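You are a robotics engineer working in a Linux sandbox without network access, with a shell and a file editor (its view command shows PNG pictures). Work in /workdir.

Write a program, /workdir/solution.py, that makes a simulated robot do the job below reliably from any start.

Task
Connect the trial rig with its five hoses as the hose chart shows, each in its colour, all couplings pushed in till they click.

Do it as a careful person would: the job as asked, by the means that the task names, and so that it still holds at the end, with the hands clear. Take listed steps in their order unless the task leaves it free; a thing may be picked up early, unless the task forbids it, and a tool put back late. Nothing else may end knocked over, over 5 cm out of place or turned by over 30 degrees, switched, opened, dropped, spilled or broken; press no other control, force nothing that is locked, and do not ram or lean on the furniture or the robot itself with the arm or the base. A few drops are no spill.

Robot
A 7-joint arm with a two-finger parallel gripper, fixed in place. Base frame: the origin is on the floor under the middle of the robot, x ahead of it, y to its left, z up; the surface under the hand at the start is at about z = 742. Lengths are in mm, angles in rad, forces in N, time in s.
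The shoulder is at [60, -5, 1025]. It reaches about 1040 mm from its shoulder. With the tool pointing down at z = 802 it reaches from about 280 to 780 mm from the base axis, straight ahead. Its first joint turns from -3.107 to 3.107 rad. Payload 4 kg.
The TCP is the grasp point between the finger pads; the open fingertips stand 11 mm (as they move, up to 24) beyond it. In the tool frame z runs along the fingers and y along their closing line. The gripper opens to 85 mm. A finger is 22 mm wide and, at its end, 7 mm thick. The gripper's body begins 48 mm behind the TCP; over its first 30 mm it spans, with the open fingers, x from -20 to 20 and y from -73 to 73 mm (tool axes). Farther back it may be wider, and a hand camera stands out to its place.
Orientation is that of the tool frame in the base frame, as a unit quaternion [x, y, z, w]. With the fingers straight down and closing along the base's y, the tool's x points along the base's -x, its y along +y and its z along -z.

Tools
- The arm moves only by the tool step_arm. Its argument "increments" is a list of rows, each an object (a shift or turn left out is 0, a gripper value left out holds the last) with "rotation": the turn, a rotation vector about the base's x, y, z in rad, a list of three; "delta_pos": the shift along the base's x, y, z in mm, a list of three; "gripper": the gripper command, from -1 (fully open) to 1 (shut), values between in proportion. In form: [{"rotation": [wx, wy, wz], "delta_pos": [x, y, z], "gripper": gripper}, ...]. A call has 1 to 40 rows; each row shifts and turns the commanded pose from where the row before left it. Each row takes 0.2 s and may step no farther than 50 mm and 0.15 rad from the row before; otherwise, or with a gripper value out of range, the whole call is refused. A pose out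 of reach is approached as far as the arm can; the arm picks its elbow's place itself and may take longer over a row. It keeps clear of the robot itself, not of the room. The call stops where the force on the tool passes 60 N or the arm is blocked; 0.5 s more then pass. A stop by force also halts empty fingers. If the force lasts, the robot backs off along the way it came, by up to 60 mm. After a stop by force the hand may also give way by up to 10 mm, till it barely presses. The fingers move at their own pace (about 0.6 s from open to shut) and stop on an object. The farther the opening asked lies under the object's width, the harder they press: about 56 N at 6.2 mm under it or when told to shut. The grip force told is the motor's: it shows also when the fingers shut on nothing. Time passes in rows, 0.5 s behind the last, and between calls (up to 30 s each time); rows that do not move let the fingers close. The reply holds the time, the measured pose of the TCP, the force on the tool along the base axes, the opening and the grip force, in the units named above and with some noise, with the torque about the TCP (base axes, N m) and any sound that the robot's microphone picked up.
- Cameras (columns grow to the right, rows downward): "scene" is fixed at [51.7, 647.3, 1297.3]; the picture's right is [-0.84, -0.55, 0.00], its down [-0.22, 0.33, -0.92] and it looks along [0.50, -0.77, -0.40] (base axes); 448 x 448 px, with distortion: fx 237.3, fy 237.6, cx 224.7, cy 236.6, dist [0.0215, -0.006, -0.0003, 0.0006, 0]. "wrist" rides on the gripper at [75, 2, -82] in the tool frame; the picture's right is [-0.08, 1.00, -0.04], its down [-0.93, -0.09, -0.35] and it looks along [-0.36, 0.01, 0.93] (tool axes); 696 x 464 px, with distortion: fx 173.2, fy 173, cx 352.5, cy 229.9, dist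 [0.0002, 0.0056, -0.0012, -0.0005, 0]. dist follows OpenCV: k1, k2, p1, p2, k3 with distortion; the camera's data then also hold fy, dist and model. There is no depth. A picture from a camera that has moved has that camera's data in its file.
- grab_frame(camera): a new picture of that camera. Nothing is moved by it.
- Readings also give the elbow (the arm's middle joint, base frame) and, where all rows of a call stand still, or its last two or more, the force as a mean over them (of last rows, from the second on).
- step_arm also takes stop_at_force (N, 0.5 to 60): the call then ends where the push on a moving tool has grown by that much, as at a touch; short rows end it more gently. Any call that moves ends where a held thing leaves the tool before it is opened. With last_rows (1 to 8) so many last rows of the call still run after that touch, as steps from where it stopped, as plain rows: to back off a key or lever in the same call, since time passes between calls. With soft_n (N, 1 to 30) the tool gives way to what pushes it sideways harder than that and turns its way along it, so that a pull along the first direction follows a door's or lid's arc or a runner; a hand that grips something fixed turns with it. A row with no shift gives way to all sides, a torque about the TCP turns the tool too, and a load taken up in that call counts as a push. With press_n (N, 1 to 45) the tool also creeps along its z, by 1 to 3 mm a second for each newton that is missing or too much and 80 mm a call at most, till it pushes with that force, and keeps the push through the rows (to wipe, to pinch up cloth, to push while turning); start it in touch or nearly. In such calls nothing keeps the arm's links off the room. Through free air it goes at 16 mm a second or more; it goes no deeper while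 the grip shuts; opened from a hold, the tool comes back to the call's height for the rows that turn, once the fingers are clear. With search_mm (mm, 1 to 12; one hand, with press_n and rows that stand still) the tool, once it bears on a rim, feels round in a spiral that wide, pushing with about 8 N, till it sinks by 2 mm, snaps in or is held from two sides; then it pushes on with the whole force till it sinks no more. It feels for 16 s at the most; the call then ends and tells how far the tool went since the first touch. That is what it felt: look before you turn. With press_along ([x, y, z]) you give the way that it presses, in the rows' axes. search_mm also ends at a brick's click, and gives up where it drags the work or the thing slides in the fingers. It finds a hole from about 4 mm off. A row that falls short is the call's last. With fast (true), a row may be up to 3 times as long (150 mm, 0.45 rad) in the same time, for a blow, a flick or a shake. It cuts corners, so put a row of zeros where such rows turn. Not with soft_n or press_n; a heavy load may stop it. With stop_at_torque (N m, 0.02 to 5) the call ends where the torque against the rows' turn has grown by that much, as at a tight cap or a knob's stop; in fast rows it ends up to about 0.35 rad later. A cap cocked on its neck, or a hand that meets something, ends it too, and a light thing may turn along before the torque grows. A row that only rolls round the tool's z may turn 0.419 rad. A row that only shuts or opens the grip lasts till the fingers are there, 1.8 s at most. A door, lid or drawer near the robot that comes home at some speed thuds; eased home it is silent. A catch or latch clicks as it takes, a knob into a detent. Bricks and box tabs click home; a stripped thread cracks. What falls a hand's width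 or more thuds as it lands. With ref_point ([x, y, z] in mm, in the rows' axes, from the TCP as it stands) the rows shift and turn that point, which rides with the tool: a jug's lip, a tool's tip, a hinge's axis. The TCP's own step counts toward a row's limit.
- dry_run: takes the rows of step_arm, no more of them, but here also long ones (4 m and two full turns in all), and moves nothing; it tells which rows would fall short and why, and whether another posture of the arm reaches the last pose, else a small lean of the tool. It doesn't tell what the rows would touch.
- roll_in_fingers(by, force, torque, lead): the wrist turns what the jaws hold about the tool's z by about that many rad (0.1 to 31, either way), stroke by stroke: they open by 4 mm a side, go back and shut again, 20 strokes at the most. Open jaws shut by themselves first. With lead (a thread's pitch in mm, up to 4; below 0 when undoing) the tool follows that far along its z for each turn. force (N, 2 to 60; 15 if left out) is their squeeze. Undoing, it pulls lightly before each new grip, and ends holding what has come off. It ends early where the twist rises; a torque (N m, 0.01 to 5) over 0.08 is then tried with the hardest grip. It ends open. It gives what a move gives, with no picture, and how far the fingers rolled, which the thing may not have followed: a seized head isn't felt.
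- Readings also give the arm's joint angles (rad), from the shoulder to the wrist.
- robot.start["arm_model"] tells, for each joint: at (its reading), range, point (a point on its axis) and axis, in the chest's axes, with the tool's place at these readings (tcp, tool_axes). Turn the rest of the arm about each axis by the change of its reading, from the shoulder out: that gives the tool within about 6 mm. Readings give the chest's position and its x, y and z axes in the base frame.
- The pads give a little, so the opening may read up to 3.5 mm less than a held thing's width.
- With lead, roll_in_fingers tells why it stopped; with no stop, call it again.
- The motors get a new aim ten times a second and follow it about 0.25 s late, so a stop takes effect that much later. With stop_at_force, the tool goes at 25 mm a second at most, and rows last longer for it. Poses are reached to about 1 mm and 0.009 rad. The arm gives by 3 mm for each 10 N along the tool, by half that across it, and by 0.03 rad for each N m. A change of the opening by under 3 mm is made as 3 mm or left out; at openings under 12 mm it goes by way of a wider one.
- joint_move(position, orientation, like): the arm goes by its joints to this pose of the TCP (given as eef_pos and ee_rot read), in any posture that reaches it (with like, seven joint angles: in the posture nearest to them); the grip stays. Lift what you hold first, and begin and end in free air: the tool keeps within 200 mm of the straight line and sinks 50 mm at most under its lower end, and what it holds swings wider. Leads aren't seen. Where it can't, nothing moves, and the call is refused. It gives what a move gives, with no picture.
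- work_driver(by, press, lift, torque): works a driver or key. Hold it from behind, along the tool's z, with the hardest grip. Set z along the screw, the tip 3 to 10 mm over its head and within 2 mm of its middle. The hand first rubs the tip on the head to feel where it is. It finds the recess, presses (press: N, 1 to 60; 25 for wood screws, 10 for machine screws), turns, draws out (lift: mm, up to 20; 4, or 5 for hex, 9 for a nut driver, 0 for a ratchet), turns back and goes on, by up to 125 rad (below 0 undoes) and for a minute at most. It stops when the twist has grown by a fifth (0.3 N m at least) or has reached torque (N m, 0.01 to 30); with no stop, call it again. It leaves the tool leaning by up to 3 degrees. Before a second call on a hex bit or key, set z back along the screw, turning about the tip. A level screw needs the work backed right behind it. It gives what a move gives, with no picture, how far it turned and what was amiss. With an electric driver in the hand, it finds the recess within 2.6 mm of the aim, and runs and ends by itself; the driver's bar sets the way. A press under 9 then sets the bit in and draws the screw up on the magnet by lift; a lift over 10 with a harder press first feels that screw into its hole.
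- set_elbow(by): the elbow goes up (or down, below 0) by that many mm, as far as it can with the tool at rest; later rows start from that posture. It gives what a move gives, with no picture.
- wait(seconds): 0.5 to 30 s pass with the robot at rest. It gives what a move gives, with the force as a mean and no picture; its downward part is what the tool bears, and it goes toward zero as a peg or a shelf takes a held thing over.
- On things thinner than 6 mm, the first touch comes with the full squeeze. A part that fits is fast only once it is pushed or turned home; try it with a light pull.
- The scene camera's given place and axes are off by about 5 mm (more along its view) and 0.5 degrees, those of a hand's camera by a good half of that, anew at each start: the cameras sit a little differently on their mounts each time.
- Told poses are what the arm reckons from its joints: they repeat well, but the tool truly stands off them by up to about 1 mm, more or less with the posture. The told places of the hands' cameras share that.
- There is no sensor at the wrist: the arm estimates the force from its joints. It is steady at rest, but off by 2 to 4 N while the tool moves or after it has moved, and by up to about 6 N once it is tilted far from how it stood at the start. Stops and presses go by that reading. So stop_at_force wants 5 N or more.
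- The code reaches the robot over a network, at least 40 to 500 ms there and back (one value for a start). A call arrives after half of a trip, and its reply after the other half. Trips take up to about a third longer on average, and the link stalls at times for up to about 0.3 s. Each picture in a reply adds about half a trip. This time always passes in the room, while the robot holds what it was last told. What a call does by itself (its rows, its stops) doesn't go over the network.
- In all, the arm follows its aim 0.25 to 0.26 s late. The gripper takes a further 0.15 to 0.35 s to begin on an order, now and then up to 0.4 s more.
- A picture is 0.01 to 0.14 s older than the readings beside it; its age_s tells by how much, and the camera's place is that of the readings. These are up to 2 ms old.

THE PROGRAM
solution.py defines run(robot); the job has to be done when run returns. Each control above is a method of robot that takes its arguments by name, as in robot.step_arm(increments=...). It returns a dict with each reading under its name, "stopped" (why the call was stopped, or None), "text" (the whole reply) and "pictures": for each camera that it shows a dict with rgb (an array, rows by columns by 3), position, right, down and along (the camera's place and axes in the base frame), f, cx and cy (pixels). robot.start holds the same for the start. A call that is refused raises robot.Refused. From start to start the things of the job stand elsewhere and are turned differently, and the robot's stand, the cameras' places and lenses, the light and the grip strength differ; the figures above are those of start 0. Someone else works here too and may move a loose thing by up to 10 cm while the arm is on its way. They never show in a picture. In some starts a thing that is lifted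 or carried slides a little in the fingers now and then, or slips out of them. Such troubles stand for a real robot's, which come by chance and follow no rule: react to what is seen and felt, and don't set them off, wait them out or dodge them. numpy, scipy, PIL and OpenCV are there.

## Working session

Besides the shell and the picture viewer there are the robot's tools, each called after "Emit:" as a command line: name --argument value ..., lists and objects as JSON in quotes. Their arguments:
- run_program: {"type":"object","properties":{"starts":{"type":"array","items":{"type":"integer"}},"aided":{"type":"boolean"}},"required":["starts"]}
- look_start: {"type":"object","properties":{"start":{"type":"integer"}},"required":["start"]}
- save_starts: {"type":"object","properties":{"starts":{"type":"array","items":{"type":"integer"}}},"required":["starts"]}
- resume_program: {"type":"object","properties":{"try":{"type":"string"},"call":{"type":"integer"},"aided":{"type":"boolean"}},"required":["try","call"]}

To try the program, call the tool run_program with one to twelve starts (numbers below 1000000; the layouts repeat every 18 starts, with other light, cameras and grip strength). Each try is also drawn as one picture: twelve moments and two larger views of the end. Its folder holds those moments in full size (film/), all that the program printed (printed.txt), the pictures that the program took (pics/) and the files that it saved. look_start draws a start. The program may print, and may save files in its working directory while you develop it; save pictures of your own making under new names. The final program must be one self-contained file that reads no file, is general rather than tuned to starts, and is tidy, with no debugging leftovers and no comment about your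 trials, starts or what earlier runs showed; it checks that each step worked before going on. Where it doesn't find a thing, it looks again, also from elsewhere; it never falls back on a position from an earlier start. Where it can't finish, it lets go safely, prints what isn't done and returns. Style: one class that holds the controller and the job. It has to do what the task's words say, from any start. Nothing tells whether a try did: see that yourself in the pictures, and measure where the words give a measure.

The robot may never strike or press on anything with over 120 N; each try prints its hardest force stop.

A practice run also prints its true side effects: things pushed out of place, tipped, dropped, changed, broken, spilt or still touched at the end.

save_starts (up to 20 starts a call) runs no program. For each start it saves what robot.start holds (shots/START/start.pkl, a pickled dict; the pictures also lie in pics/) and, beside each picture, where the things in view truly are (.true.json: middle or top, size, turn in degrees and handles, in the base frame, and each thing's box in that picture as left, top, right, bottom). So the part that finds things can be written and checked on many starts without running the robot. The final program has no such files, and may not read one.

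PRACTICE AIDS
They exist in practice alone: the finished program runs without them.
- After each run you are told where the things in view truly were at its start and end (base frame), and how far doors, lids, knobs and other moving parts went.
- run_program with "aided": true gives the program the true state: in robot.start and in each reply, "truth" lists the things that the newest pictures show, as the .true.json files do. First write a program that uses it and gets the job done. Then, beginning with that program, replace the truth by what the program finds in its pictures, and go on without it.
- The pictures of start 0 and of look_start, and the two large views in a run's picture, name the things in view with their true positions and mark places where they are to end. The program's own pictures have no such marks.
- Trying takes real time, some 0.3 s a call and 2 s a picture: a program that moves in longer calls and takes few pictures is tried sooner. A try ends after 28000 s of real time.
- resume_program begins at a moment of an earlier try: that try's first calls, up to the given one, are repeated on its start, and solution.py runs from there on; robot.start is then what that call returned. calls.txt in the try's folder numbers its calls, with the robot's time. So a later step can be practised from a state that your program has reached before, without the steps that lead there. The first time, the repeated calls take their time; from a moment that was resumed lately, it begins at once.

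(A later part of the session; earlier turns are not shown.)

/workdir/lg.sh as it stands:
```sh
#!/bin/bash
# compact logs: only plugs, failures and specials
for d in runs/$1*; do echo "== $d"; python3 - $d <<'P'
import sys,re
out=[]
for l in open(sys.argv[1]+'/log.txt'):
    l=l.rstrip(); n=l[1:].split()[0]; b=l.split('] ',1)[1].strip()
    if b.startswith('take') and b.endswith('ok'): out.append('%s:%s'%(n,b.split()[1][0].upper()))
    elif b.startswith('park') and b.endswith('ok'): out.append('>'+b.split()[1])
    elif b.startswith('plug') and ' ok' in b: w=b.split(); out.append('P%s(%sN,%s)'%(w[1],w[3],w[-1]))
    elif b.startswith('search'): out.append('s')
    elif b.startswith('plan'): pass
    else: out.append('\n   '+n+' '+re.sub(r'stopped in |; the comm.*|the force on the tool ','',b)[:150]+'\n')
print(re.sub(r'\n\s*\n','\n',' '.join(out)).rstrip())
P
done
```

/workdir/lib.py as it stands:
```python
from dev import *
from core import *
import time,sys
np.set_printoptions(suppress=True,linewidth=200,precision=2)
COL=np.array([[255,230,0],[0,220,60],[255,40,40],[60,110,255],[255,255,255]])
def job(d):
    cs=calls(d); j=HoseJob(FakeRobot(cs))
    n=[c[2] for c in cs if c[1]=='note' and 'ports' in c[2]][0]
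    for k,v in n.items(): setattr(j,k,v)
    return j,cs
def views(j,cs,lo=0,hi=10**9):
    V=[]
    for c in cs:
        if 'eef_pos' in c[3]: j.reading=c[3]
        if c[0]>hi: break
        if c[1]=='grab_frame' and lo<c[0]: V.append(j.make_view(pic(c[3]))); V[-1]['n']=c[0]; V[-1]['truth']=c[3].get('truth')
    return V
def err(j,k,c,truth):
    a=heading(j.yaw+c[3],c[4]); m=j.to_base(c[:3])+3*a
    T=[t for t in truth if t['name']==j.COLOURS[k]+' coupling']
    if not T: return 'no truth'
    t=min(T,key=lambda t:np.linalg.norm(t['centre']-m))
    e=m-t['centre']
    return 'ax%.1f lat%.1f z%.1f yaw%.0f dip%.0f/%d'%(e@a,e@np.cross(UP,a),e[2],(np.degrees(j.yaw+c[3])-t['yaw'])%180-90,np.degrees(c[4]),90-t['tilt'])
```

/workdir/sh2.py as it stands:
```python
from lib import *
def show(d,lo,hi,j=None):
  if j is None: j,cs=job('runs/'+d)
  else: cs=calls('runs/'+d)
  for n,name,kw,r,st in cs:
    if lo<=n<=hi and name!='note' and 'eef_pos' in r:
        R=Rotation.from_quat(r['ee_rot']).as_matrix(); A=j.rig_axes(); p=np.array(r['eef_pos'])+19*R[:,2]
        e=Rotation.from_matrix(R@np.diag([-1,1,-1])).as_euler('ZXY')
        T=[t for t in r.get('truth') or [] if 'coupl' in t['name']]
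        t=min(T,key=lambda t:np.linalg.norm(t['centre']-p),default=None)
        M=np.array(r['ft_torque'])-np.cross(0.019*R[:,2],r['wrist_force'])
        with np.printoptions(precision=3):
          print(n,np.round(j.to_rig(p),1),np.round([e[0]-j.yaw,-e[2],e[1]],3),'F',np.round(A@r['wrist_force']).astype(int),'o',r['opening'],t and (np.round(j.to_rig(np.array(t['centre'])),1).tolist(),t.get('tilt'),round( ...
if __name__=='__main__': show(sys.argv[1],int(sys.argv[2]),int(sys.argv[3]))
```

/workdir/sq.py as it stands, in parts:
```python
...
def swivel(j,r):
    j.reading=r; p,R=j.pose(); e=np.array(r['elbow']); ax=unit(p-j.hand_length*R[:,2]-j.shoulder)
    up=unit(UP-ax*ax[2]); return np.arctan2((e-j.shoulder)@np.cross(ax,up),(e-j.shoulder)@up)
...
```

View /workdir/v/b.png

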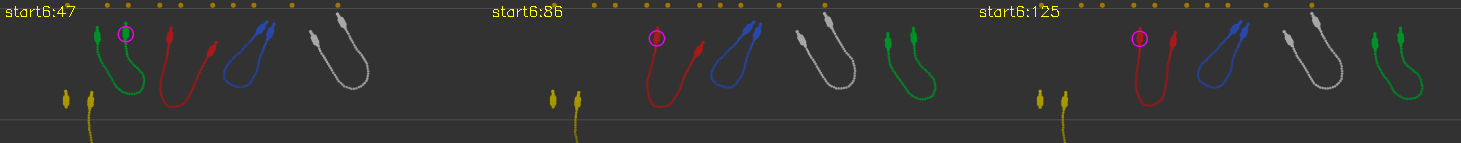

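Emit:
run_program --starts '[3,6,10,11,16,2,12,7]' --aided true

```text
start 3: the program ran to its end; ended at 919 s after 490 calls; force stops 0; side effects: none; picture: runs/019_start3/film.png
truly, at the start (base frame, mm): yellow hose middle [556.0, 324.0, 736.0]; yellow coupling middle [625.0, 398.0, 740.0], turned -60.0 degrees; yellow coupling middle [655.0, 346.0, 740.0], turned -60.0 degrees; green hose middle [527.0, 244.0, 739.0]; green coupling middle [620.0, 282.0, 741.0], turned -86.0 degrees; green coupling middle [627.0, 217.0, 740.0], turned -88.0 degrees; red hose middle [441.0, 98.0, 736.0]; red coupling middle [529.0, 152.0, 740.0], turned -79.0 degrees; red coupling middle [544.0, 67.0, 740.0], turned -90.0 degrees; blue hose middle [502.0, -1.0, 736.0]; blue coupling middle [596.0, -33.0, 740.0], turned -128.0 degrees; blue coupling middle [564.0, -80.0, 740.0], turned -123.0 degrees; white hose middle [465.0, -175.0, 736.0]; white coupling middle [557.0, -108.0, 740.0], turned -63.0 degrees; white coupling middle [557.0, -242.0, 740.0], turned -113.0 degrees
truly, at the end (base frame, mm): yellow hose middle [556.0, 324.0, 736.0]; yellow coupling middle [625.0, 398.0, 740.0], turned -60.0 degrees; yellow coupling middle [655.0, 346.0, 740.0], turned -60.0 degrees; green hose middle [511.0, -356.0, 736.0]; blue hose middle [502.0, -1.0, 736.0]; blue coupling middle [596.0, -33.0, 740.0], turned -128.0 degrees; blue coupling middle [564.0, -80.0, 740.0], turned -123.0 degrees; white hose middle [465.0, -175.0, 736.0]; white coupling middle [557.0, -108.0, 740.0], turned -63.0 degrees
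aborted
clicked 0 parked 2 misses 12 wall 825

start 6: the program crashed; ended at 54 s after 30 calls; force stops 0; side effects: none; picture: runs/019_start6/film.png
truly, at the start (base frame, mm): yellow hose middle [202.0, 466.0, 740.0]; yellow coupling middle [295.0, 502.0, 752.0], turned -80.0 degrees; yellow coupling middle [298.0, 443.0, 752.0], turned -90.0 degrees; green hose middle [377.0, 375.0, 748.0]; green coupling middle [455.0, 444.0, 752.0], turned -82.0 degrees; green coupling middle [471.0, 377.0, 752.0], turned -86.0 degrees; red hose middle [368.0, 241.0, 748.0]; red coupling middle [471.0, 272.0, 752.0], turned -92.0 degrees; red coupling middle [450.0, 170.0, 752.0], turned -114.0 degrees; blue hose middle [425.0, 86.0, 748.0]; blue coupling middle [507.0, 35.0, 752.0], turned -108.0 degrees; white hose middle [449.0, -157.0, 748.0]; white coupling middle [502.0, -71.0, 752.0], turned -55.0 degrees; white coupling middle [551.0, -131.0, 752.0], turned -57.0 degrees
truly, at the end (base frame, mm): yellow hose middle [202.0, 466.0, 740.0]; yellow coupling middle [295.0, 502.0, 752.0], turned -80.0 degrees; yellow coupling middle [298.0, 443.0, 752.0], turned -90.0 degrees; green hose middle [377.0, 375.0, 748.0]; green coupling middle [455.0, 444.0, 752.0], turned -82.0 degrees; green coupling middle [471.0, 377.0, 752.0], turned -86.0 degrees; red hose middle [368.0, 241.0, 748.0]; red coupling middle [471.0, 272.0, 752.0], turned -92.0 degrees; red coupling middle [450.0, 170.0, 752.0], turned -114.0 degrees; blue hose middle [425.0, 86.0, 748.0]; blue coupling middle [514.0, 57.0, 752.0], turned -125.0 degrees; blue coupling middle [507.0, 35.0, 752.0], turned -108.0 degrees; white hose middle [449.0, -157.0, 748.0]; white coupling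 middle [502.0, -71.0, 752.0], turned -55.0 degrees
Traceback (most recent call last):
  File "solution.py", line 1171, in run
    try: j.run()
         ~~~~~^^
  File "solution.py", line 1078, in run
    self.connect()
    ~~~~~~~~~~~~^^
  File "solution.py", line 1056, in connect
    self.survey(low, high)
    ~~~~~~~~~~~^^^^^^^^^^^
  File "solution.py", line 1116, in survey
    n = self.robot.n; super().survey(low, high)
                      ~~~~~~~~~~~~~~^^^^^^^^^^^
  File "solution.py", line 663, in survey
    views = [self.classify(self.look_from(place, pitch=pitch, opening=self.WIDE)) for place, pitch in stations]
             ~~~~~~~~~~~~~^^^^^^^^^^^^^^^^^^^^^^^^^^^^^^^^^^^^^^^^^^^^^^^^^^^^^^^
  File "solution.py", line 452, in classify
    tint -= self.bench_colour[:2]
            ~~~~~~~~~~~~~~~~~^^^^
TypeError: 'NoneType' object is not subscriptable

start 10: the program ran to its end; ended at 747 s after 434 calls; force stops 0; side effects: none; picture: runs/019_start10/film.png
truly, at the start (base frame, mm): yellow hose middle [305.0, 368.0, 737.0]; yellow coupling middle [370.0, 445.0, 741.0], turned -59.0 degrees; yellow coupling middle [412.0, 369.0, 741.0], turned -82.0 degrees; green hose middle [374.0, 194.0, 737.0]; green coupling middle [421.0, 283.0, 741.0], turned -46.0 degrees; green coupling middle [464.0, 240.0, 741.0], turned -46.0 degrees; red hose middle [454.0, 96.0, 737.0]; red coupling middle [531.0, 156.0, 741.0], turned -68.0 degrees; red coupling middle [543.0, 129.0, 741.0], turned -52.0 degrees; blue hose middle [349.0, -14.0, 737.0]; blue coupling middle [440.0, 20.0, 741.0], turned -84.0 degrees; blue coupling middle [444.0, -6.0, 741.0], turned -69.0 degrees; white hose middle [396.0, -137.0, 737.0]; white coupling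 middle [500.0, -123.0, 741.0], turned -102.0 degrees; white coupling middle [474.0, -208.0, 741.0], turned -113.0 degrees
truly, at the end (base frame, mm): yellow hose middle [305.0, 368.0, 737.0]; yellow coupling middle [370.0, 445.0, 741.0], turned -59.0 degrees; yellow coupling middle [412.0, 369.0, 741.0], turned -82.0 degrees; green hose middle [374.0, 194.0, 737.0]; green coupling middle [421.0, 283.0, 741.0], turned -46.0 degrees; green coupling middle [464.0, 240.0, 741.0], turned -46.0 degrees; red hose middle [398.0, -293.0, 737.0]; blue hose middle [349.0, -14.0, 737.0]; blue coupling middle [440.0, 20.0, 741.0], turned -84.0 degrees; blue coupling middle [444.0, -6.0, 741.0], turned -69.0 degrees; white hose middle [396.0, -137.0, 737.0]; white coupling middle [500.0, -123.0, 741.0], turned -102.0 degrees; white coupling middle [474.0, -208.0, 741.0], turned -113.0 degrees
aborted
clicked 0 parked 1 misses 12 wall 698

start 11: the program crashed; ended at 46 s after 30 calls; force stops 0; side effects: none; picture: runs/019_start11/film.png
truly, at the start (base frame, mm): yellow hose middle [455.0, 540.0, 748.0]; yellow coupling middle [529.0, 471.0, 752.0], turned -151.0 degrees; yellow coupling middle [478.0, 445.0, 752.0], turned -146.0 degrees; green hose middle [402.0, 360.0, 748.0]; green coupling middle [512.0, 399.0, 752.0], turned -90.0 degrees; green coupling middle [464.0, 259.0, 752.0], turned -131.0 degrees; red hose middle [360.0, 192.0, 748.0]; red coupling middle [456.0, 193.0, 752.0], turned -108.0 degrees; red coupling middle [452.0, 157.0, 752.0], turned -93.0 degrees; blue hose middle [469.0, 79.0, 748.0]; blue coupling middle [569.0, 80.0, 753.0], turned -107.0 degrees; blue coupling middle [552.0, 22.0, 753.0], turned -107.0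 degrees; white hose middle [419.0, -93.0, 748.0]; white coupling middle [495.0, -25.0, 752.0], turned -65.0 degrees; white coupling middle [516.0, -80.0, 752.0], turned -61.0 degrees
truly, at the end (base frame, mm): yellow hose middle [455.0, 540.0, 748.0]; green hose middle [402.0, 360.0, 748.0]; red hose middle [360.0, 192.0, 748.0]; red coupling middle [456.0, 193.0, 752.0], turned -108.0 degrees; red coupling middle [452.0, 157.0, 752.0], turned -93.0 degrees; blue hose middle [469.0, 79.0, 748.0]; blue coupling middle [569.0, 80.0, 753.0], turned -107.0 degrees; blue coupling middle [552.0, 22.0, 753.0], turned -107.0 degrees; white hose middle [419.0, -93.0, 748.0]; white coupling middle [495.0, -25.0, 752.0], turned -65.0 degrees; white coupling middle [516.0, -80.0, 752.0], turned -61.0 degrees
Traceback (most recent call last):
  File "solution.py", line 1171, in run
    try: j.run()
         ~~~~~^^
  File "solution.py", line 1078, in run
    self.connect()
    ~~~~~~~~~~~~^^
  File "solution.py", line 1056, in connect
    self.survey(low, high)
    ~~~~~~~~~~~^^^^^^^^^^^
  File "solution.py", line 1116, in survey
    n = self.robot.n; super().survey(low, high)
                      ~~~~~~~~~~~~~~^^^^^^^^^^^
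  File "solution.py", line 663, in survey
    views = [self.classify(self.look_from(place, pitch=pitch, opening=self.WIDE)) for place, pitch in stations]
             ~~~~~~~~~~~~~^^^^^^^^^^^^^^^^^^^^^^^^^^^^^^^^^^^^^^^^^^^^^^^^^^^^^^^
  File "solution.py", line 452, in classify
    tint -= self.bench_colour[:2]
            ~~~~~~~~~~~~~~~~~^^^^
TypeError: 'NoneType' object is not subscriptable

start 16: the program crashed; ended at 48 s after 30 calls; force stops 0; side effects: none; picture: runs/019_start16/film.png
truly, at the start (base frame, mm): yellow hose middle [424.0, 642.0, 745.0]; yellow coupling middle [533.0, 631.0, 750.0], turned -114.0 degrees; yellow coupling middle [476.0, 550.0, 750.0], turned -130.0 degrees; green hose middle [383.0, 317.0, 748.0]; green coupling middle [482.0, 382.0, 750.0], turned -75.0 degrees; green coupling middle [468.0, 236.0, 750.0], turned -115.0 degrees; red hose middle [435.0, 296.0, 745.0]; red coupling middle [524.0, 344.0, 750.0], turned -78.0 degrees; red coupling middle [536.0, 286.0, 750.0], turned -78.0 degrees; blue hose middle [402.0, 69.0, 746.0]; blue coupling middle [481.0, 132.0, 750.0], turned -69.0 degrees; blue coupling middle [503.0, 73.0, 750.0], turned -70.0 degrees; white hose middle [428.0, 42.0, 748.0]; white coupling middle [525.0, 20.0, 750.0], turned -120.0 degrees; white coupling middle [500.0, -25.0, 750.0], turned -116.0 degrees
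truly, at the end (base frame, mm): yellow hose middle [424.0, 642.0, 745.0]; yellow coupling middle [533.0, 631.0, 750.0], turned -114.0 degrees; yellow coupling middle [476.0, 550.0, 750.0], turned -130.0 degrees; green hose middle [383.0, 317.0, 748.0]; green coupling middle [482.0, 382.0, 750.0], turned -75.0 degrees; green coupling middle [468.0, 236.0, 750.0], turned -115.0 degrees; red hose middle [435.0, 296.0, 745.0]; red coupling middle [524.0, 344.0, 750.0], turned -78.0 degrees; red coupling middle [536.0, 286.0, 750.0], turned -78.0 degrees; blue hose middle [402.0, 69.0, 746.0]; blue coupling middle [481.0, 132.0, 750.0], turned -69.0 degrees; blue coupling middle [503.0, 73.0, 750.0], turned -70.0 degrees; white hose middle [428.0, 42.0, 748.0]; white coupling middle [525.0, 20.0, 750.0], turned -120.0 degrees; white coupling middle [500.0, -25.0, 750.0], turned -116.0 degrees
Traceback (most recent call last):
  File "solution.py", line 1171, in run
    try: j.run()
         ~~~~~^^
  File "solution.py", line 1078, in run
    self.connect()
    ~~~~~~~~~~~~^^
  File "solution.py", line 1056, in connect
    self.survey(low, high)
    ~~~~~~~~~~~^^^^^^^^^^^
  File "solution.py", line 1116, in survey
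    n = self.robot.n; super().survey(low, high)
                      ~~~~~~~~~~~~~~^^^^^^^^^^^
  File "solution.py", line 663, in survey
    views = [self.classify(self.look_from(place, pitch=pitch, opening=self.WIDE)) for place, pitch in stations]
             ~~~~~~~~~~~~~^^^^^^^^^^^^^^^^^^^^^^^^^^^^^^^^^^^^^^^^^^^^^^^^^^^^^^^
  File "solution.py", line 452, in classify
    tint -= self.bench_colour[:2]
            ~~~~~~~~~~~~~~~~~^^^^
TypeError: 'NoneType' object is not subscriptable

start 2: the program ran to its end; ended at 892 s after 516 calls; force stops 0; side effects: none; picture: runs/019_start2/film.png
truly, at the start (base frame, mm): yellow hose middle [366.0, 317.0, 733.0]; yellow coupling middle [456.0, 358.0, 744.0], turned -83.0 degrees; yellow coupling middle [466.0, 281.0, 744.0], turned -104.0 degrees; green hose middle [399.0, 171.0, 741.0]; green coupling middle [500.0, 177.0, 744.0], turned -105.0 degrees; green coupling middle [484.0, 114.0, 744.0], turned -107.0 degrees; red hose middle [502.0, 157.0, 739.0]; red coupling middle [601.0, 137.0, 744.0], turned -119.0 degrees; red coupling middle [573.0, 84.0, 744.0], turned -119.0 degrees; blue hose middle [477.0, -94.0, 745.0]; blue coupling middle [572.0, -95.0, 744.0], turned -113.0 degrees; blue coupling middle [567.0, -115.0, 744.0], turned -77.0 degrees; white hose middle [422.0, -148.0, 743.0]; white coupling middle [519.0, -167.0, 745.0], turned -117.0 degrees; white coupling middle [495.0, -214.0, 744.0], turned -103.0 degrees
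truly, at the end (base frame, mm): yellow hose middle [366.0, 317.0, 733.0]; yellow coupling middle [456.0, 358.0, 744.0], turned -83.0 degrees; yellow coupling middle [466.0, 281.0, 744.0], turned -104.0 degrees; green hose middle [426.0, -365.0, 739.0]; green coupling middle [530.0, -353.0, 744.0], turned -101.0 degrees; green coupling middle [508.0, -427.0, 744.0], turned -110.0 degrees; red hose middle [407.0, -535.0, 739.0]; blue hose middle [447.0, -139.0, 743.0]; blue coupling middle [534.0, -94.0, 744.0], turned -83.0 degrees; blue coupling middle [534.0, -118.0, 744.0], turned -49.0 degrees; white hose middle [441.0, -252.0, 740.0]; white coupling middle [542.0, -245.0, 744.0], turned -100.0 degrees; white coupling middle [528.0, -295.0, 744.0], turned -89.0 degrees
aborted
clicked 0 parked 4 misses 12 wall 886

start 12: the program crashed; ended at 63 s after 30 calls; force stops 0; side effects: none; picture: runs/019_start12/film.png
truly, at the start (base frame, mm): yellow hose middle [377.0, 487.0, 734.0]; yellow coupling middle [474.0, 457.0, 739.0], turned -124.0 degrees; yellow coupling middle [441.0, 408.0, 739.0], turned -124.0 degrees; green hose middle [455.0, 358.0, 735.0]; green coupling middle [559.0, 369.0, 739.0], turned -107.0 degrees; green coupling middle [541.0, 312.0, 739.0], turned -107.0 degrees; red hose middle [439.0, 194.0, 735.0]; red coupling middle [537.0, 198.0, 739.0], turned -103.0 degrees; red coupling middle [534.0, 168.0, 739.0], turned -91.0 degrees; blue hose middle [436.0, -41.0, 735.0]; blue coupling middle [508.0, 31.0, 739.0], turned -62.0 degrees; blue coupling middle [535.0, -23.0, 739.0], turned -62.0 degrees; white hose middle [338.0, -85.0, 737.0]; white coupling middle [445.0, -55.0, 740.0], turned -92.0 degrees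; white coupling middle [420.0, -154.0, 739.0], turned -110.0 degrees
truly, at the end (base frame, mm): yellow hose middle [377.0, 487.0, 734.0]; yellow coupling middle [474.0, 457.0, 739.0], turned -124.0 degrees; yellow coupling middle [441.0, 408.0, 739.0], turned -124.0 degrees; green hose middle [455.0, 358.0, 735.0]; green coupling middle [559.0, 369.0, 739.0], turned -107.0 degrees; green coupling middle [541.0, 312.0, 739.0], turned -107.0 degrees; red hose middle [439.0, 194.0, 735.0]; red coupling middle [537.0, 198.0, 739.0], turned -103.0 degrees; red coupling middle [534.0, 168.0, 739.0], turned -91.0 degrees; blue hose middle [436.0, -41.0, 735.0]; blue coupling middle [508.0, 31.0, 739.0], turned -62.0 degrees; blue coupling middle [535.0, -23.0, 739.0], turned -62.0 degrees; white hose middle [338.0, -85.0, 737.0]; white coupling middle [445.0, -55.0, 740.0], turned -92.0 degrees; white coupling middle [420.0, -154.0, 739.0], turned -110.0 degrees
Traceback (most recent call last):
  File "solution.py", line 1171, in run
    try: j.run()
         ~~~~~^^
  File "solution.py", line 1078, in run
    self.connect()
    ~~~~~~~~~~~~^^
  File "solution.py", line 1056, in connect
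    self.survey(low, high)
    ~~~~~~~~~~~^^^^^^^^^^^
  File "solution.py", line 1116, in survey
    n = self.robot.n; super().survey(low, high)
                      ~~~~~~~~~~~~~~^^^^^^^^^^^
  File "solution.py", line 663, in survey
    views = [self.classify(self.look_from(place, pitch=pitch, opening=self.WIDE)) for place, pitch in stations]
             ~~~~~~~~~~~~~^^^^^^^^^^^^^^^^^^^^^^^^^^^^^^^^^^^^^^^^^^^^^^^^^^^^^^^
  File "solution.py", line 452, in classify
    tint -= self.bench_colour[:2]
            ~~~~~~~~~~~~~~~~~^^^^
TypeError: 'NoneType' object is not subscriptable

start 7: the program crashed; ended at 52 s after 32 calls; force stops 0; side effects: none; picture: runs/019_start7/film.png
truly, at the start (base frame, mm): yellow hose middle [388.0, 471.0, 734.0]; yellow coupling middle [455.0, 543.0, 739.0], turned -67.0 degrees; yellow coupling middle [484.0, 504.0, 739.0], turned -52.0 degrees; green hose middle [485.0, 378.0, 734.0]; green coupling middle [586.0, 387.0, 739.0], turned -103.0 degrees; green coupling middle [573.0, 328.0, 739.0], turned -102.0 degrees; red hose middle [518.0, 156.0, 734.0]; red coupling middle [614.0, 193.0, 739.0], turned -86.0 degrees; red coupling middle [618.0, 134.0, 739.0], turned -86.0 degrees; blue hose middle [555.0, 41.0, 734.0]; blue coupling middle [657.0, 54.0, 739.0], turned -117.0 degrees; blue coupling middle [638.0, -22.0, 739.0], turned -95.0 degrees; white hose middle [487.0, -132.0, 734.0]; white coupling middle [574.0, -94.0, 739.0], turned -81.0 degrees; white coupling middle [584.0, -115.0, 739.0], turned -66.0 degrees
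truly, at the end (base frame, mm): yellow hose middle [388.0, 471.0, 734.0]; yellow coupling middle [455.0, 543.0, 739.0], turned -67.0 degrees; yellow coupling middle [484.0, 504.0, 739.0], turned -52.0 degrees; green hose middle [485.0, 378.0, 734.0]; green coupling middle [586.0, 387.0, 739.0], turned -103.0 degrees; green coupling middle [573.0, 328.0, 739.0], turned -102.0 degrees; red hose middle [518.0, 156.0, 734.0]; red coupling middle [614.0, 193.0, 739.0], turned -86.0 degrees; red coupling middle [618.0, 134.0, 739.0], turned -86.0 degrees; blue hose middle [555.0, 41.0, 734.0]; blue coupling middle [657.0, 54.0, 739.0], turned -117.0 degrees; blue coupling middle [638.0, -22.0, 739.0], turned -95.0 degrees; white hose middle [487.0, -132.0, 734.0]
Traceback (most recent call last):
  File "solution.py", line 1171, in run
    try: j.run()
         ~~~~~^^
  File "solution.py", line 1078, in run
    self.connect()
    ~~~~~~~~~~~~^^
  File "solution.py", line 1056, in connect
    self.survey(low, high)
    ~~~~~~~~~~~^^^^^^^^^^^
  File "solution.py", line 1116, in survey
    n = self.robot.n; super().survey(low, high)
                      ~~~~~~~~~~~~~~^^^^^^^^^^^
  File "solution.py", line 663, in survey
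    views = [self.classify(self.look_from(place, pitch=pitch, opening=self.WIDE)) for place, pitch in stations]
             ~~~~~~~~~~~~~^^^^^^^^^^^^^^^^^^^^^^^^^^^^^^^^^^^^^^^^^^^^^^^^^^^^^^^
  File "solution.py", line 452, in classify
    tint -= self.bench_colour[:2]
            ~~~~~~~~~~~~~~~~~^^^^
TypeError: 'NoneType' object is not subscriptable
```

```bash
cd /workdir && ./lg.sh 019_start3 | head -30; ./lg.sh 019_start10 | head; cat sq.py; python3 sh2.py 019_start6 24 31; python3 sh2.py 018_start6 24 31
```

```text
== runs/019_start3

   21 STOP SHORT [3.06, -1.136, 1.682, 1.491, -1.571, -1.517, -1.632]
   23 STOP SHORT [3.063, -1.147, 1.686, 1.482, -1.56, -1.504, -1.604]
   30 STOP SHORT [3.058, -1.009, 1.611, 1.319, -1.637, -1.515, -1.274]
   32 STOP SHORT [3.06, -1.049, 1.583, 1.358, -1.71, -1.559, -1.318]
   46 STOP SHORT [3.067, -1.326, 1.562, 0.838, -1.826, -1.812, -0.824]
   48 STOP SHORT [3.063, -1.302, 1.627, 0.843, -1.887, -1.775, -0.815]
 58:G 
   61 STOP SHORT [3.061, -1.038, 1.679, 1.269, -1.902, -1.525, -1.11]
   61 park 721 70 FAIL None
   65 STOP SHORT [3.06, -1.204, 1.637, 1.428, -1.738, -1.491, -1.285]
   81 STOP SHORT [3.061, -1.302, 1.621, 0.857, -1.881, -1.777, -0.831]
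 91:G >810 
   101 STOP SHORT [3.06, -1.173, 1.599, 1.438, -1.885, -1.581, -1.386]
   121 STOP SHORT [3.065, -1.325, 1.567, 0.841, -1.831, -1.805, -0.831]
   124 STOP SHORT [3.065, -1.276, 1.684, 0.878, -1.934, -1.724, -0.82]
   126 STOP SHORT [3.06, -1.278, 1.679, 0.916, -1.927, -1.7, -0.834]
   127 STOP SHORT [3.061, -1.281, 1.681, 0.941, -1.92, -1.677, -0.838]
   127 take yellow [22. 81.  8.] [0.56 0.  ] shi -3.0 beh 0.0 lea 0.2 ope 30.2 gap 20.0 wid -1.0 F0 FAIL None
   129 STOP SHORT [3.065, -1.271, 1.677, 0.922, -1.923, -1.693, -0.827]
   131 STOP SHORT [3.061, -1.269, 1.672, 0.939, -1.925, -1.682, -0.846]
   133 STOP SHORT [3.061, -1.162, 1.637, 1.361, -1.95, -1.581, -1.299]
   149 STOP SHORT [3.063, -1.299, 1.639, 0.845, -1.895, -1.768, -0.817]
   151 STOP SHORT [3.061, -1.309, 1.611, 0.852, -1.873, -1.778, -0.826]
   154 STOP SHORT [3.06, -1.278, 1.677, 0.89, -1.927, -1.717, -0.819]
   156 STOP SHORT [3.06, -1.281, 1.676, 0.932, -1.916, -1.682, -0.81]
   157 STOP SHORT [3.065, -1.344, 1.557, 0.958, -1.791, -1.716, -0.824]
   157 take yellow [70. 48.  8.] [0.56 0.  ] shi -3.0 beh 0.0 lea 0.2 ope 30.2 gap 20.0 wid -1.0 F0 FAIL None
   159 STOP SHORT [3.058, -1.321, 1.567, 0.953, -1.815, -1.712, -0.815]
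== runs/019_start10

   21 STOP SHORT [3.061, -1.016, 1.625, 1.911, -1.644, -1.438, -1.806]
   23 STOP SHORT [3.063, -0.984, 1.662, 1.908, -1.662, -1.396, -1.798]
   29 STOP SHORT [3.054, -0.826, 1.588, 1.677, -1.761, -1.478, -1.599]
   31 STOP SHORT [3.063, -0.845, 1.574, 1.677, -1.772, -1.501, -1.614]
   47 STOP SHORT [3.061, -1.23, 1.597, 1.346, -2.005, -1.649, -1.269]
   48 survey: not whole ['yellow']
   50 STOP SHORT [3.065, -1.203, 1.642, 1.342, -2.042, -1.616, -1.25]
   52 STOP SHORT [3.06, -1.201, 1.642, 1.354, -2.039, -1.606, -1.267]
from lib import *
def swivel(j,r):
    j.reading=r; p,R=j.pose(); e=np.array(r['elbow']); ax=unit(p-j.hand_length*R[:,2]-j.shoulder)
    up=unit(UP-ax*ax[2]); return np.arctan2((e-j.shoulder)@np.cross(ax,up),(e-j.shoulder)@up)
if __name__=='__main__':
  for a in sys.argv[1:]:
    d,lo,hi=a.split(':'); j,cs=job('runs/'+d); print(d)
    for n,name,kw,r,st in cs:
        if int(lo)<=n<=int(hi) and name not in('note','grab_frame'):
            sw=swivel(j,r); p,R=j.pose(); e=Rotation.from_matrix(R@np.diag([-1,1,-1])).as_euler('ZXY')
            print(n,name[:4],[s for s in st if s not in('step','move','call','run','connect','advance')][-1],np.round(p),np.round([e[0],-e[2]],1),np.round(r['joint angles'],2),'sw%.2f'%sw)
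25 [ 319.2 -125.   411.8] [-0.001  0.994  0.006] F [-1  2 -2] o 85.1 ([243.5, 65.9, 8.5], 90, -8)  
27 [ 378.9 -153.5  424.1] [-0.005  1.096  0.006] F [-1  4 -1] o 85.1 ([483.0, 55.4, 8.5], 90, -24)  
29 [200.3 -16.8 311.5] [-0.005  0.668  0.007] F [-2  1 -1] o 85.1 ([243.5, 65.9, 8.5], 90, -8)  
24 [ 320.8 -125.5  412.7] [ 0.     0.996 -0.003] F [-2  1 -2] o 85.1 ([244.1, 66.2, 8.5], 90, -8)  
26 [ 380.8 -153.6  424.7] [0.001 1.1   0.001] F [-1  3 -1] o 85.1 ([483.6, 55.3, 8.5], 90, -24)  
28 [-56.7 183.2 155.8] [-0.001  0.052 -0.001] F [1 1 0] o 85.1 ([-3.1, 217.0, 8.5], 90, 4)  
30 [113.3 183.5 155.8] [-0.001  0.05   0.003] F [0 1 0] o 85.1 ([55.9, 220.2, 8.5], 91, -6)  
```

```bash
cd /workdir && python3 sq.py 019_start6:0:31 018_start6:0:8 019_start3:0:8 018_start3:0:8; python3 - <<'E'
from lib import *
for d in ('019_start6','019_start3'):
  j,cs=job('runs/'+d)
  for n,name,kw,r,st in cs:
    if name=='set_elbow' and n<40: print(n,kw,r['text'][:300])
E
```

```text
019_start6
2 {'by': -26.822733855667934} time_s: 17.4
eef_pos: [399.9, 100.3, 1099.5]
ee_rot: [-0.001, 0.98, -0.001, 0.199]
wrist_force: [-2.6, 0.5, -0.4]
ft_torque: [-0.03, -0.26, 0.02]
opening: 85.1
gripper_force: 0.1
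joint angles: [1.759, -0.398, 0.897, 1.936, -2.492, -1.241, -1.005]
elbow: [97.2, -154.0, 1414.1]
chest position: [0.0, -
2 {'by': -26.77441374291402} time_s: 19.9
eef_pos: [399.7, 99.9, 1100.1]
ee_rot: [-0.002, 0.98, -0.001, 0.2]
wrist_force: [3.2, -0.8, -0.1]
ft_torque: [0.16, 0.51, 0.04]
opening: 85.1
gripper_force: 0.1
joint angles: [1.749, -0.396, 0.892, 1.936, -2.494, -1.237, -1.0]
elbow: [95.9, -154.0, 1415.0]
chest position: [-0.0, 0.2, 10
29 {'by': 26.69386550968241} time_s: 61.9
eef_pos: [830.0, 28.6, 1167.1]
ee_rot: [0.012, 0.851, -0.006, 0.525]
wrist_force: [1.9, 0.2, 0.0]
ft_torque: [0.18, 0.49, -0.02]
opening: 85.1
gripper_force: 0.0
joint angles: [2.503, -0.946, 1.583, 1.419, -1.265, -0.967, -1.103]
elbow: [338.1, -192.0, 1276.0]
chest position: [-0.0, 0.2Traceback (most recent call last):
  File "/workdir/sq.py", line 11, in <module>
    print(n,name[:4],[s for s in st if s not in('step','move','call','run','connect','advance')][-1],np.round(p),np.round([e[0],-e[2]],1),np.round(r['joint angles'],2),'sw%.2f'%sw)
                     ~~~~~~~~~~~~~~~~~~~~~~~~~~~~~~~~~~~~~~~~~~~~~~~~~~~~~~~~~~~~~~~~~~~~~~~~~~~^^^^
IndexError: list index out of range
```

```bash
cd /workdir && sed -i "s/\[s for s in st if s not in('step','move','call','run','connect','advance')\]\[-1\]/(['']+[s for s in st if s not in('step','move','call','run','connect','advance')])[-1]/" sq.py; python3 sq.py 019_start6:0:31 018_start6:0:56 019_start3:0:4 018_start3:0:4
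```

```text
019_start6
0 star  [ 191.  324. 1141.] [-0. -0.] [ 1.15  0.09 -0.04  1.46  0.    1.59  1.95] sw0.01
1 join take_posture [ 400.  100. 1100.] [0.  0.4] [-0.02 -0.17 -0.36  1.9  -3.05 -1.02 -0.38] sw-0.11
2 set_ swing_elbow [ 400.  100. 1100.] [0.  0.4] [ 1.76 -0.4   0.9   1.94 -2.49 -1.24 -1.  ] sw0.55
3 step <genexpr> [ 378.   96. 1011.] [-0.   0.3] [ 1.84 -0.36  1.11  2.14 -2.52 -1.02 -1.02] sw0.48
5 step <genexpr> [406. 190. 966.] [0.1 0.4] [ 2.6  -0.25  1.79  2.16 -2.38 -0.74 -1.19] sw0.27
7 step <genexpr> [522. -34. 893.] [0.1 0.5] [ 2.15 -0.57  2.04  2.18 -1.97 -0.46 -0.85] sw0.53
9 step <genexpr> [494. -30. 912.] [0.8 0.5] [ 1.86 -0.97  1.57  2.06 -2.18 -0.85  0.13] sw1.11
11 step <genexpr> [489.  64. 912.] [-0.6  0.5] [ 2.84 -0.44  2.27  2.1  -2.04 -0.85 -1.89] sw0.34
13 step <genexpr> [505. 229. 916.] [0.1 0.1] [ 2.55 -0.95  1.75  1.81 -2.37 -0.87 -0.9 ] sw1.00
15 step <genexpr> [465. 194. 900.] [0.1 0.7] [ 3.06 -0.49  2.22  2.4  -1.24 -0.77 -2.3 ] sw0.40
17 step <genexpr> [513. 164. 915.] [0.1 0.1] [ 3.06 -1.1   1.68  1.58 -1.84 -1.87 -1.31] sw1.18
19 step <genexpr> [458. 324. 913.] [0.8 0.4] [ 2.91 -1.19  1.39  2.   -1.61 -1.33 -1.05] sw1.41
21 step <genexpr> [459. 340. 914.] [0.4 0.5] [ 3.06 -1.01  1.59  1.96 -1.62 -1.29 -1.5 ] sw1.14
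23 step <genexpr> [460. 340. 914.] [0.4 0.5] [ 3.06 -0.97  1.63  1.96 -1.65 -1.24 -1.49] sw1.08
25 step <genexpr> [ 653.  215. 1166.] [0.1 1. ] [ 2.67 -0.73  1.46  1.72 -1.45 -1.22 -1.39] sw0.98
27 step <genexpr> [ 687.  159. 1176.] [0.1 1.1] [ 2.51 -0.78  1.43  1.78 -1.31 -1.11 -1.39] sw1.03
29 step <genexpr> [ 537.  322. 1070.] [0.1 0.7] [ 3.06 -0.75  1.58  1.68 -1.71 -1.42 -1.53] sw0.95
018_start6
0 star  [ 191.  324. 1141.] [-0. -0.] [ 1.15  0.09 -0.04  1.46  0.    1.59  1.95] sw0.01
1 join take_posture [ 400.  100. 1100.] [-0.   0.4] [ 0.01 -0.17 -0.34  1.9  -3.05 -1.02 -0.38] sw-0.10
2 step <genexpr> [ 378.   96. 1010.] [-0.   0.3] [ 0.02 -0.08 -0.35  2.1  -3.03 -0.84 -0.44] sw-0.04
4 step <genexpr> [405. 191. 965.] [0.1 0.4] [ 0.22  0.12 -0.49  2.12 -2.66 -0.63 -0.94] sw0.07
6 step <genexpr> [522. -34. 892.] [0.1 0.5] [-0.56  0.4  -0.54  2.14 -2.65 -0.24 -0.24] sw0.23
8 step <genexpr> [493. -29. 912.] [0.8 0.4] [-1.15  0.69 -1.21  2.   -2.62 -0.61  0.54] sw0.71
10 step <genexpr> [488.  65. 912.] [-0.6  0.5] [ 0.49  0.32  0.09  2.08 -2.48 -0.59 -1.54] sw-0.02
12 step <genexpr> [504. 230. 917.] [0.1 0.1] [-0.45  0.78 -1.1   1.76 -2.72 -0.74 -0.61] sw0.73
14 step <genexpr> [463. 195. 900.] [0.1 0.7] [-0.16  0.72 -1.24  2.36 -1.33 -1.1  -2.2 ] sw0.73
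16 step <genexpr> [510. 168. 914.] [0.1 0.1] [ 0.08  0.87 -1.03  1.52 -2.09 -1.58 -1.17] sw0.76
18 step <genexpr> [456. 325. 912.] [0.8 0.4] [-0.18  0.88 -1.41  1.95 -1.79 -0.93 -0.99] sw0.97
20 step <genexpr> [454. 388. 912.] [-0.6  0.4] [ 0.56  0.9  -0.94  1.37 -2.04 -1.5  -2.22] sw0.73
22 step <genexpr> [474. 409. 892.] [0.1 0.4] [ 0.36  0.89 -1.07  1.62 -1.81 -1.19 -1.73] sw0.80
24 step <genexpr> [ 654.  214. 1166.] [0.1 1. ] [-0.35  0.48 -1.26  1.66 -1.68 -0.88 -1.37] sw0.57
26 step <genexpr> [ 687.  157. 1177.] [0.1 1.1] [-0.52  0.47 -1.26  1.73 -1.5  -0.71 -1.46] sw0.57
28 step <genexpr> [322. 559. 918.] [0.1 0.1] [ 0.76  1.05 -1.12  1.01 -2.19 -1.52 -1.53] sw0.97
30 step <genexpr> [340. 390. 918.] [0.1 0.1] [ 0.3   0.87 -1.27  1.6  -2.23 -1.32 -1.61] sw0.91
32 step <genexpr> [358. 220. 919.] [0.1 0.1] [-0.24  0.77 -1.47  1.97 -2.26 -1.21 -1.46] sw0.90
34 step <genexpr> [375.  52. 917.] [0.1 0.1] [-0.83  0.84 -1.68  2.12 -2.21 -1.26 -1.13] sw1.05
36 step <genexpr> [ 394. -117.  918.] [0.1 0.1] [-1.26  1.02 -1.74  2.01 -2.11 -1.44 -0.67] sw1.27
38 step <genexpr> [ 539. -187.  896.] [ 0.1 -0.1] [-0.92  1.17 -1.49  1.35 -2.01 -1.68 -0.31] sw1.29
40 step <genexpr> [521. -17. 896.] [ 0.1 -0.1] [-0.69  1.11 -1.49  1.55 -2.1  -1.58 -0.72] sw1.23
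42 step <genexpr> [504. 152. 896.] [ 0.1 -0.1] [-0.33  1.08 -1.44  1.52 -2.15 -1.53 -1.02] sw1.18
44 step <genexpr> [486. 320. 896.] [ 0.1 -0.1] [ 0.08  1.12 -1.36  1.28 -2.16 -1.56 -1.19] sw1.16
46 step <genexpr> [470. 488. 897.] [ 0.1 -0.1] [ 0.54  1.21 -1.26  0.74 -2.12 -1.68 -1.14] sw1.18
48 step <genexpr> [438. 375. 878.] [0.1 0.2] [ 0.22  0.99 -1.26  1.6  -1.96 -1.3  -1.61] sw0.98
50 step <genexpr> [448. 375. 828.] [0.1 0.2] [ 0.23  1.07 -1.2   1.62 -1.88 -1.23 -1.66] sw0.99
51 step <genexpr> [458. 376. 785.] [0.1 0.2] [ 0.24  1.14 -1.15  1.63 -1.81 -1.18 -1.68] sw0.99
52 step settle [458. 376. 784.] [0.1 0.2] [ 0.24  1.14 -1.15  1.62 -1.8  -1.18 -1.68] sw0.99
53 step settle [457. 376. 784.] [0.1 0.2] [ 0.24  1.14 -1.15  1.63 -1.8  -1.18 -1.69] sw0.99
54 step <genexpr> [461. 376. 769.] [0.1 0.2] [ 0.24  1.16 -1.13  1.62 -1.78 -1.16 -1.69] sw0.99
55 step set_opening [461. 376. 770.] [0.1 0.2] [ 0.24  1.16 -1.13  1.62 -1.78 -1.16 -1.69] sw0.99
56 step <genexpr> [461. 375. 842.] [0.1 0.2] [ 0.22  1.05 -1.21  1.58 -1.91 -1.25 -1.6 ] sw0.99
019_start3
0 star  [ 331.  178. 1193.] [-0. -0.] [0.59 0.04 0.02 1.35 0.   1.76 2.57] sw0.00
1 join take_posture [ 399.  100. 1100.] [0.  0.4] [-0.01 -0.17 -0.35  1.9  -3.05 -1.02 -0.38] sw-0.11
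2 set_ swing_elbow [ 400.  100. 1100.] [0.  0.4] [ 1.75 -0.4   0.89  1.94 -2.49 -1.24 -1.  ] sw0.54
3 step <genexpr> [ 378.   97. 1010.] [-0.   0.3] [ 1.85 -0.36  1.12  2.14 -2.52 -1.02 -1.02] sw0.47
018_start3
0 star  [ 331.  178. 1193.] [-0. -0.] [0.59 0.04 0.02 1.35 0.   1.76 2.57] sw0.00
1 join take_posture [ 399.  100. 1100.] [0.  0.4] [-0.01 -0.17 -0.35  1.9  -3.05 -1.02 -0.38] sw-0.11
2 step <genexpr> [ 378.   97. 1010.] [-0.   0.3] [ 0.   -0.08 -0.37  2.1  -3.03 -0.85 -0.44] sw-0.05
4 step <genexpr> [552. 102. 966.] [-0.   0.4] [ 0.05  0.33 -0.3   1.84 -2.76 -0.65 -0.63] sw0.11
```

```bash
cd /workdir && python3 sq.py 018_start11:0:4 018_start11:24:30 018_start11:84:99; cat > t26.py <<'E'
from lib import *
from sq import swivel
import glob
for d in sorted(glob.glob('runs/%s*'%sys.argv[1])):
    j,cs=job(d); Q=np.array([np.r_[r['joint angles'],swivel(j,r)] for n,name,kw,r,st in cs if name=='step_arm' and n>30])
    print(d[5:],np.round(Q.min(0),1),np.round(Q.max(0),1),sum(c[1]=='joint_move' for c in cs),sum(c[1]=='set_elbow' for c in cs))
E
python3 t26.py 018; python3 t26.py 016;python3 t26.py 015
```

```text
018_start11
0 star  [ 355. -123. 1188.] [0. 0.] [-0.07  0.02  0.34  1.39 -0.    1.74 -2.73] sw-0.01
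1 join take_posture [ 400.  100. 1100.] [0.  0.4] [ 0.   -0.17 -0.34  1.9  -3.05 -1.02 -0.38] sw-0.11
2 step <genexpr> [ 378.   97. 1010.] [0.  0.3] [ 0.01 -0.08 -0.36  2.1  -3.03 -0.84 -0.44] sw-0.05
4 step <genexpr> [464. 182. 961.] [0.  0.4] [ 0.22  0.23 -0.41  2.01 -2.61 -0.64 -0.95] sw0.12
018_start11
24 step <genexpr> [ 712.  195. 1163.] [0. 1.] [ 0.49  0.32  0.06  1.55 -2.34 -0.44 -0.99] sw-0.01
26 step <genexpr> [ 742.  135. 1174.] [0.  1.1] [ 0.42  0.31  0.17  1.62 -2.22 -0.22 -1.06] sw-0.06
28 step <genexpr> [401. 556. 914.] [0.  0.1] [ 0.89  0.96 -0.44  0.81 -2.72 -1.41 -1.18] sw0.41
30 step <genexpr> [407. 387. 913.] [0.  0.1] [ 0.56  0.66 -0.52  1.47 -2.74 -1.09 -1.12] sw0.34
018_start11
85 step <genexpr> [509. 500. 891.] [ 0.  -0.1] [ 0.7   1.18 -0.62  0.45 -2.65 -1.65 -0.91] sw0.63
87 step <genexpr> [492. 494. 874.] [-1.2  0.3] [ 0.9   1.18 -0.33  0.46 -2.6  -1.7  -2.19] sw0.36
89 step <genexpr> [509. 491. 826.] [-1.2  0.3] [ 0.89  1.25 -0.28  0.47 -2.63 -1.62 -2.18] sw0.32
90 step <genexpr> [519. 487. 783.] [-1.2  0.3] [ 0.87  1.3  -0.29  0.49 -2.62 -1.55 -2.19] sw0.32
91 step settle [521. 486. 784.] [-1.2  0.3] [ 0.87  1.3  -0.29  0.49 -2.61 -1.55 -2.18] sw0.34
92 step settle [521. 486. 784.] [-1.1  0.3] [ 0.87  1.3  -0.29  0.49 -2.61 -1.55 -2.18] sw0.32
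93 step <genexpr> [523. 481. 770.] [-1.2  0.3] [ 0.86  1.3  -0.29  0.53 -2.61 -1.51 -2.2 ] sw0.32
94 step set_opening [523. 481. 771.] [-1.2  0.3] [ 0.86  1.3  -0.29  0.53 -2.61 -1.5  -2.2 ] sw0.32
95 step <genexpr> [521. 484. 839.] [-1.2  0.2] [ 0.82  1.19 -0.35  0.55 -2.63 -1.55 -2.17] sw0.36
96 step <genexpr> [ 429.  398. 1038.] [-1.1  1. ] [ 1.4   1.19  1.04  0.53 -3.06 -2.05 -1.78] sw-0.95
97 step set_opening [ 430.  398. 1038.] [-1.1  1. ] [ 1.4   1.19  1.03  0.53 -3.06 -2.05 -1.78] sw-0.95
98 step <genexpr> [ 428.  400. 1040.] [-1.1  1. ] [ 1.39  1.19  1.03  0.52 -3.06 -2.06 -1.78] sw-0.94
99 step <genexpr> [391. 608. 912.] [0. 0.] [ 1.    1.1  -0.41  0.51 -2.74 -1.55 -1.16] sw0.42
018_start10 [-1.7  0.2 -2.1  0.8 -3.1 -1.8 -2.4 -0.7] [ 1.3  1.8  0.9  2.5 -1.   0.4  0.5  1.9] 1 5
018_start11 [-1.3  0.2 -1.7  0.4 -3.1 -2.1 -2.3 -0.9] [ 1.4  1.3  1.   2.2 -1.5 -0.3  0.8  1.3] 1 6
018_start12 [-1.3  0.3 -1.6  0.3 -3.  -1.8 -2.   0.1] [ 0.9  1.3 -0.2  2.3 -1.5 -0.   0.4  1.2] 1 6
018_start13 [-1.6  0.2 -1.5  0.4 -3.  -1.7 -1.8  0.1] [ 1.   1.2 -0.1  2.4 -1.6 -0.   0.4  1. ] 1 5
018_start16 [-1.5 -0.2 -1.5  0.4 -3.1 -1.9 -3.1 -0.3] [1.3 1.3 0.6 2.5 0.  1.1 0.5 0.8] 2 4
018_start17 [-1.4  0.3 -1.6  0.5 -2.9 -1.7 -1.7  0.2] [ 0.7  1.3 -0.2  2.1 -1.6 -0.2  0.6  1.3] 1 6
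018_start2 [-1.4  0.3 -1.6  0.3 -2.9 -1.8 -2.2  0.1] [ 0.8  1.3 -0.1  2.1 -1.6 -0.1  1.1  1.2] 1 6
018_start3 [-1.2  0.4 -1.6  0.3 -2.8 -1.8 -1.8 -0.1] [ 0.7  1.4  0.2  2.  -1.6 -0.1  0.6  1.3] 1 4
018_start5 [-1.6  0.3 -1.5  0.4 -2.9 -1.7 -2.1  0.2] [ 1.   1.3 -0.2  2.2 -1.5 -0.2  0.6  0.9] 1 4
018_start6 [-1.4  0.2 -2.   0.3 -2.9 -1.8 -2.7 -0. ] [ 1.1  1.5  0.1  2.5 -0.8 -0.4  0.7  1.6] 1 7
016_start1 [-1.6  0.3 -1.5  0.4 -2.9 -1.7 -2.2  0.2] [ 1.   1.3 -0.4  2.1 -1.6 -0.2  0.6  1.1] 1 0
016_start10 [-1.7  0.7 -2.1  0.5 -2.2 -1.8 -2.4  0.9] [ 0.8  1.8 -1.   2.4 -1.  -1.   0.1  1.8] 1 0
016_start11 [-1.2  0.2 -0.9  0.5 -3.1 -2.  -2.2 -1.1] [ 1.4  1.3  1.2  2.2 -1.7 -0.2  0.4  0.7] 1 0
016_start12 [-1.4  0.1 -1.6  0.3 -2.9 -1.8 -2.8 -0.5] [ 0.9  1.3  0.9  2.5 -0.6  0.5  0.2  0.9] 1 0
016_start13 [-1.6  0.1 -1.8  0.4 -3.  -1.7 -2.   0.1] [ 0.9  1.2 -0.1  2.4 -0.9 -0.1  0.2  1. ] 1 0
016_start14 [-1.3 -0.1 -1.3  0.2 -3.1 -1.8 -2.1 -0.5] [ 1.1  1.3  0.9  2.1 -0.8  0.3  0.5  1.1] 1 0
016_start15 [-1.3  0.4 -1.5  0.4 -2.8 -1.7 -2.2 -0.1] [ 0.9  1.3  0.1  2.2 -1.5  0.2  0.4  1. ] 1 0
016_start2 [-1.4  0.1 -1.1  0.3 -2.9 -1.8 -2.7 -0.2] [ 0.9  1.3  0.2  2.4 -0.8 -0.1  0.6  0.8] 1 0
016_start3 [-1.1  0.4 -1.   0.3 -2.8 -1.7 -1.9 -0.1] [ 0.7  1.3  0.1  2.  -1.4 -0.1  0.7  0.8] 1 0
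016_start5 [-1.2  0.4 -0.8  0.5 -2.9 -1.6 -1.9  0.3] [ 0.9  1.2 -0.4  2.1 -2.4 -0.4  0.2  0.6] 1 0
016_start6 [-1.4  0.8 -1.8  0.8 -2.3 -1.8 -1.7  0.9] [ 0.7  1.5 -1.1  2.1 -1.7 -1.2  0.3  1.6] 1 0
016_start7 [-1.4  0.5 -1.6  0.4 -2.8 -1.7 -2.1  0.1] [ 0.9  1.3 -0.1  2.1 -1.7  0.2  0.5  1.1] 1 0
015_start0 [-2.2  0.4 -1.7  0.1 -2.8 -1.8 -2.9  0.3] [ 0.3  1.5 -0.4  2.1 -0.7 -0.   0.5  1.2] 1 0
015_start4 [-1.2  0.5 -1.1  0.  -2.8 -1.9 -2.   0.2] [ 0.8  1.5 -0.3  1.9 -1.9 -0.2  0.6  1. ] 1 0
015_start8 [-1.4  0.3 -1.4  0.3 -3.  -1.7 -1.7 -0.1] [ 1.   1.3  0.3  2.1 -1.7  0.5  0.6  0.9] 1 0
015_start9 [-1.5  0.2 -2.   0.4 -3.  -1.8 -3.1  0. ] [ 1.2  1.6 -0.   2.3 -0.5 -0.2  0.2  1.7] 1 0
```

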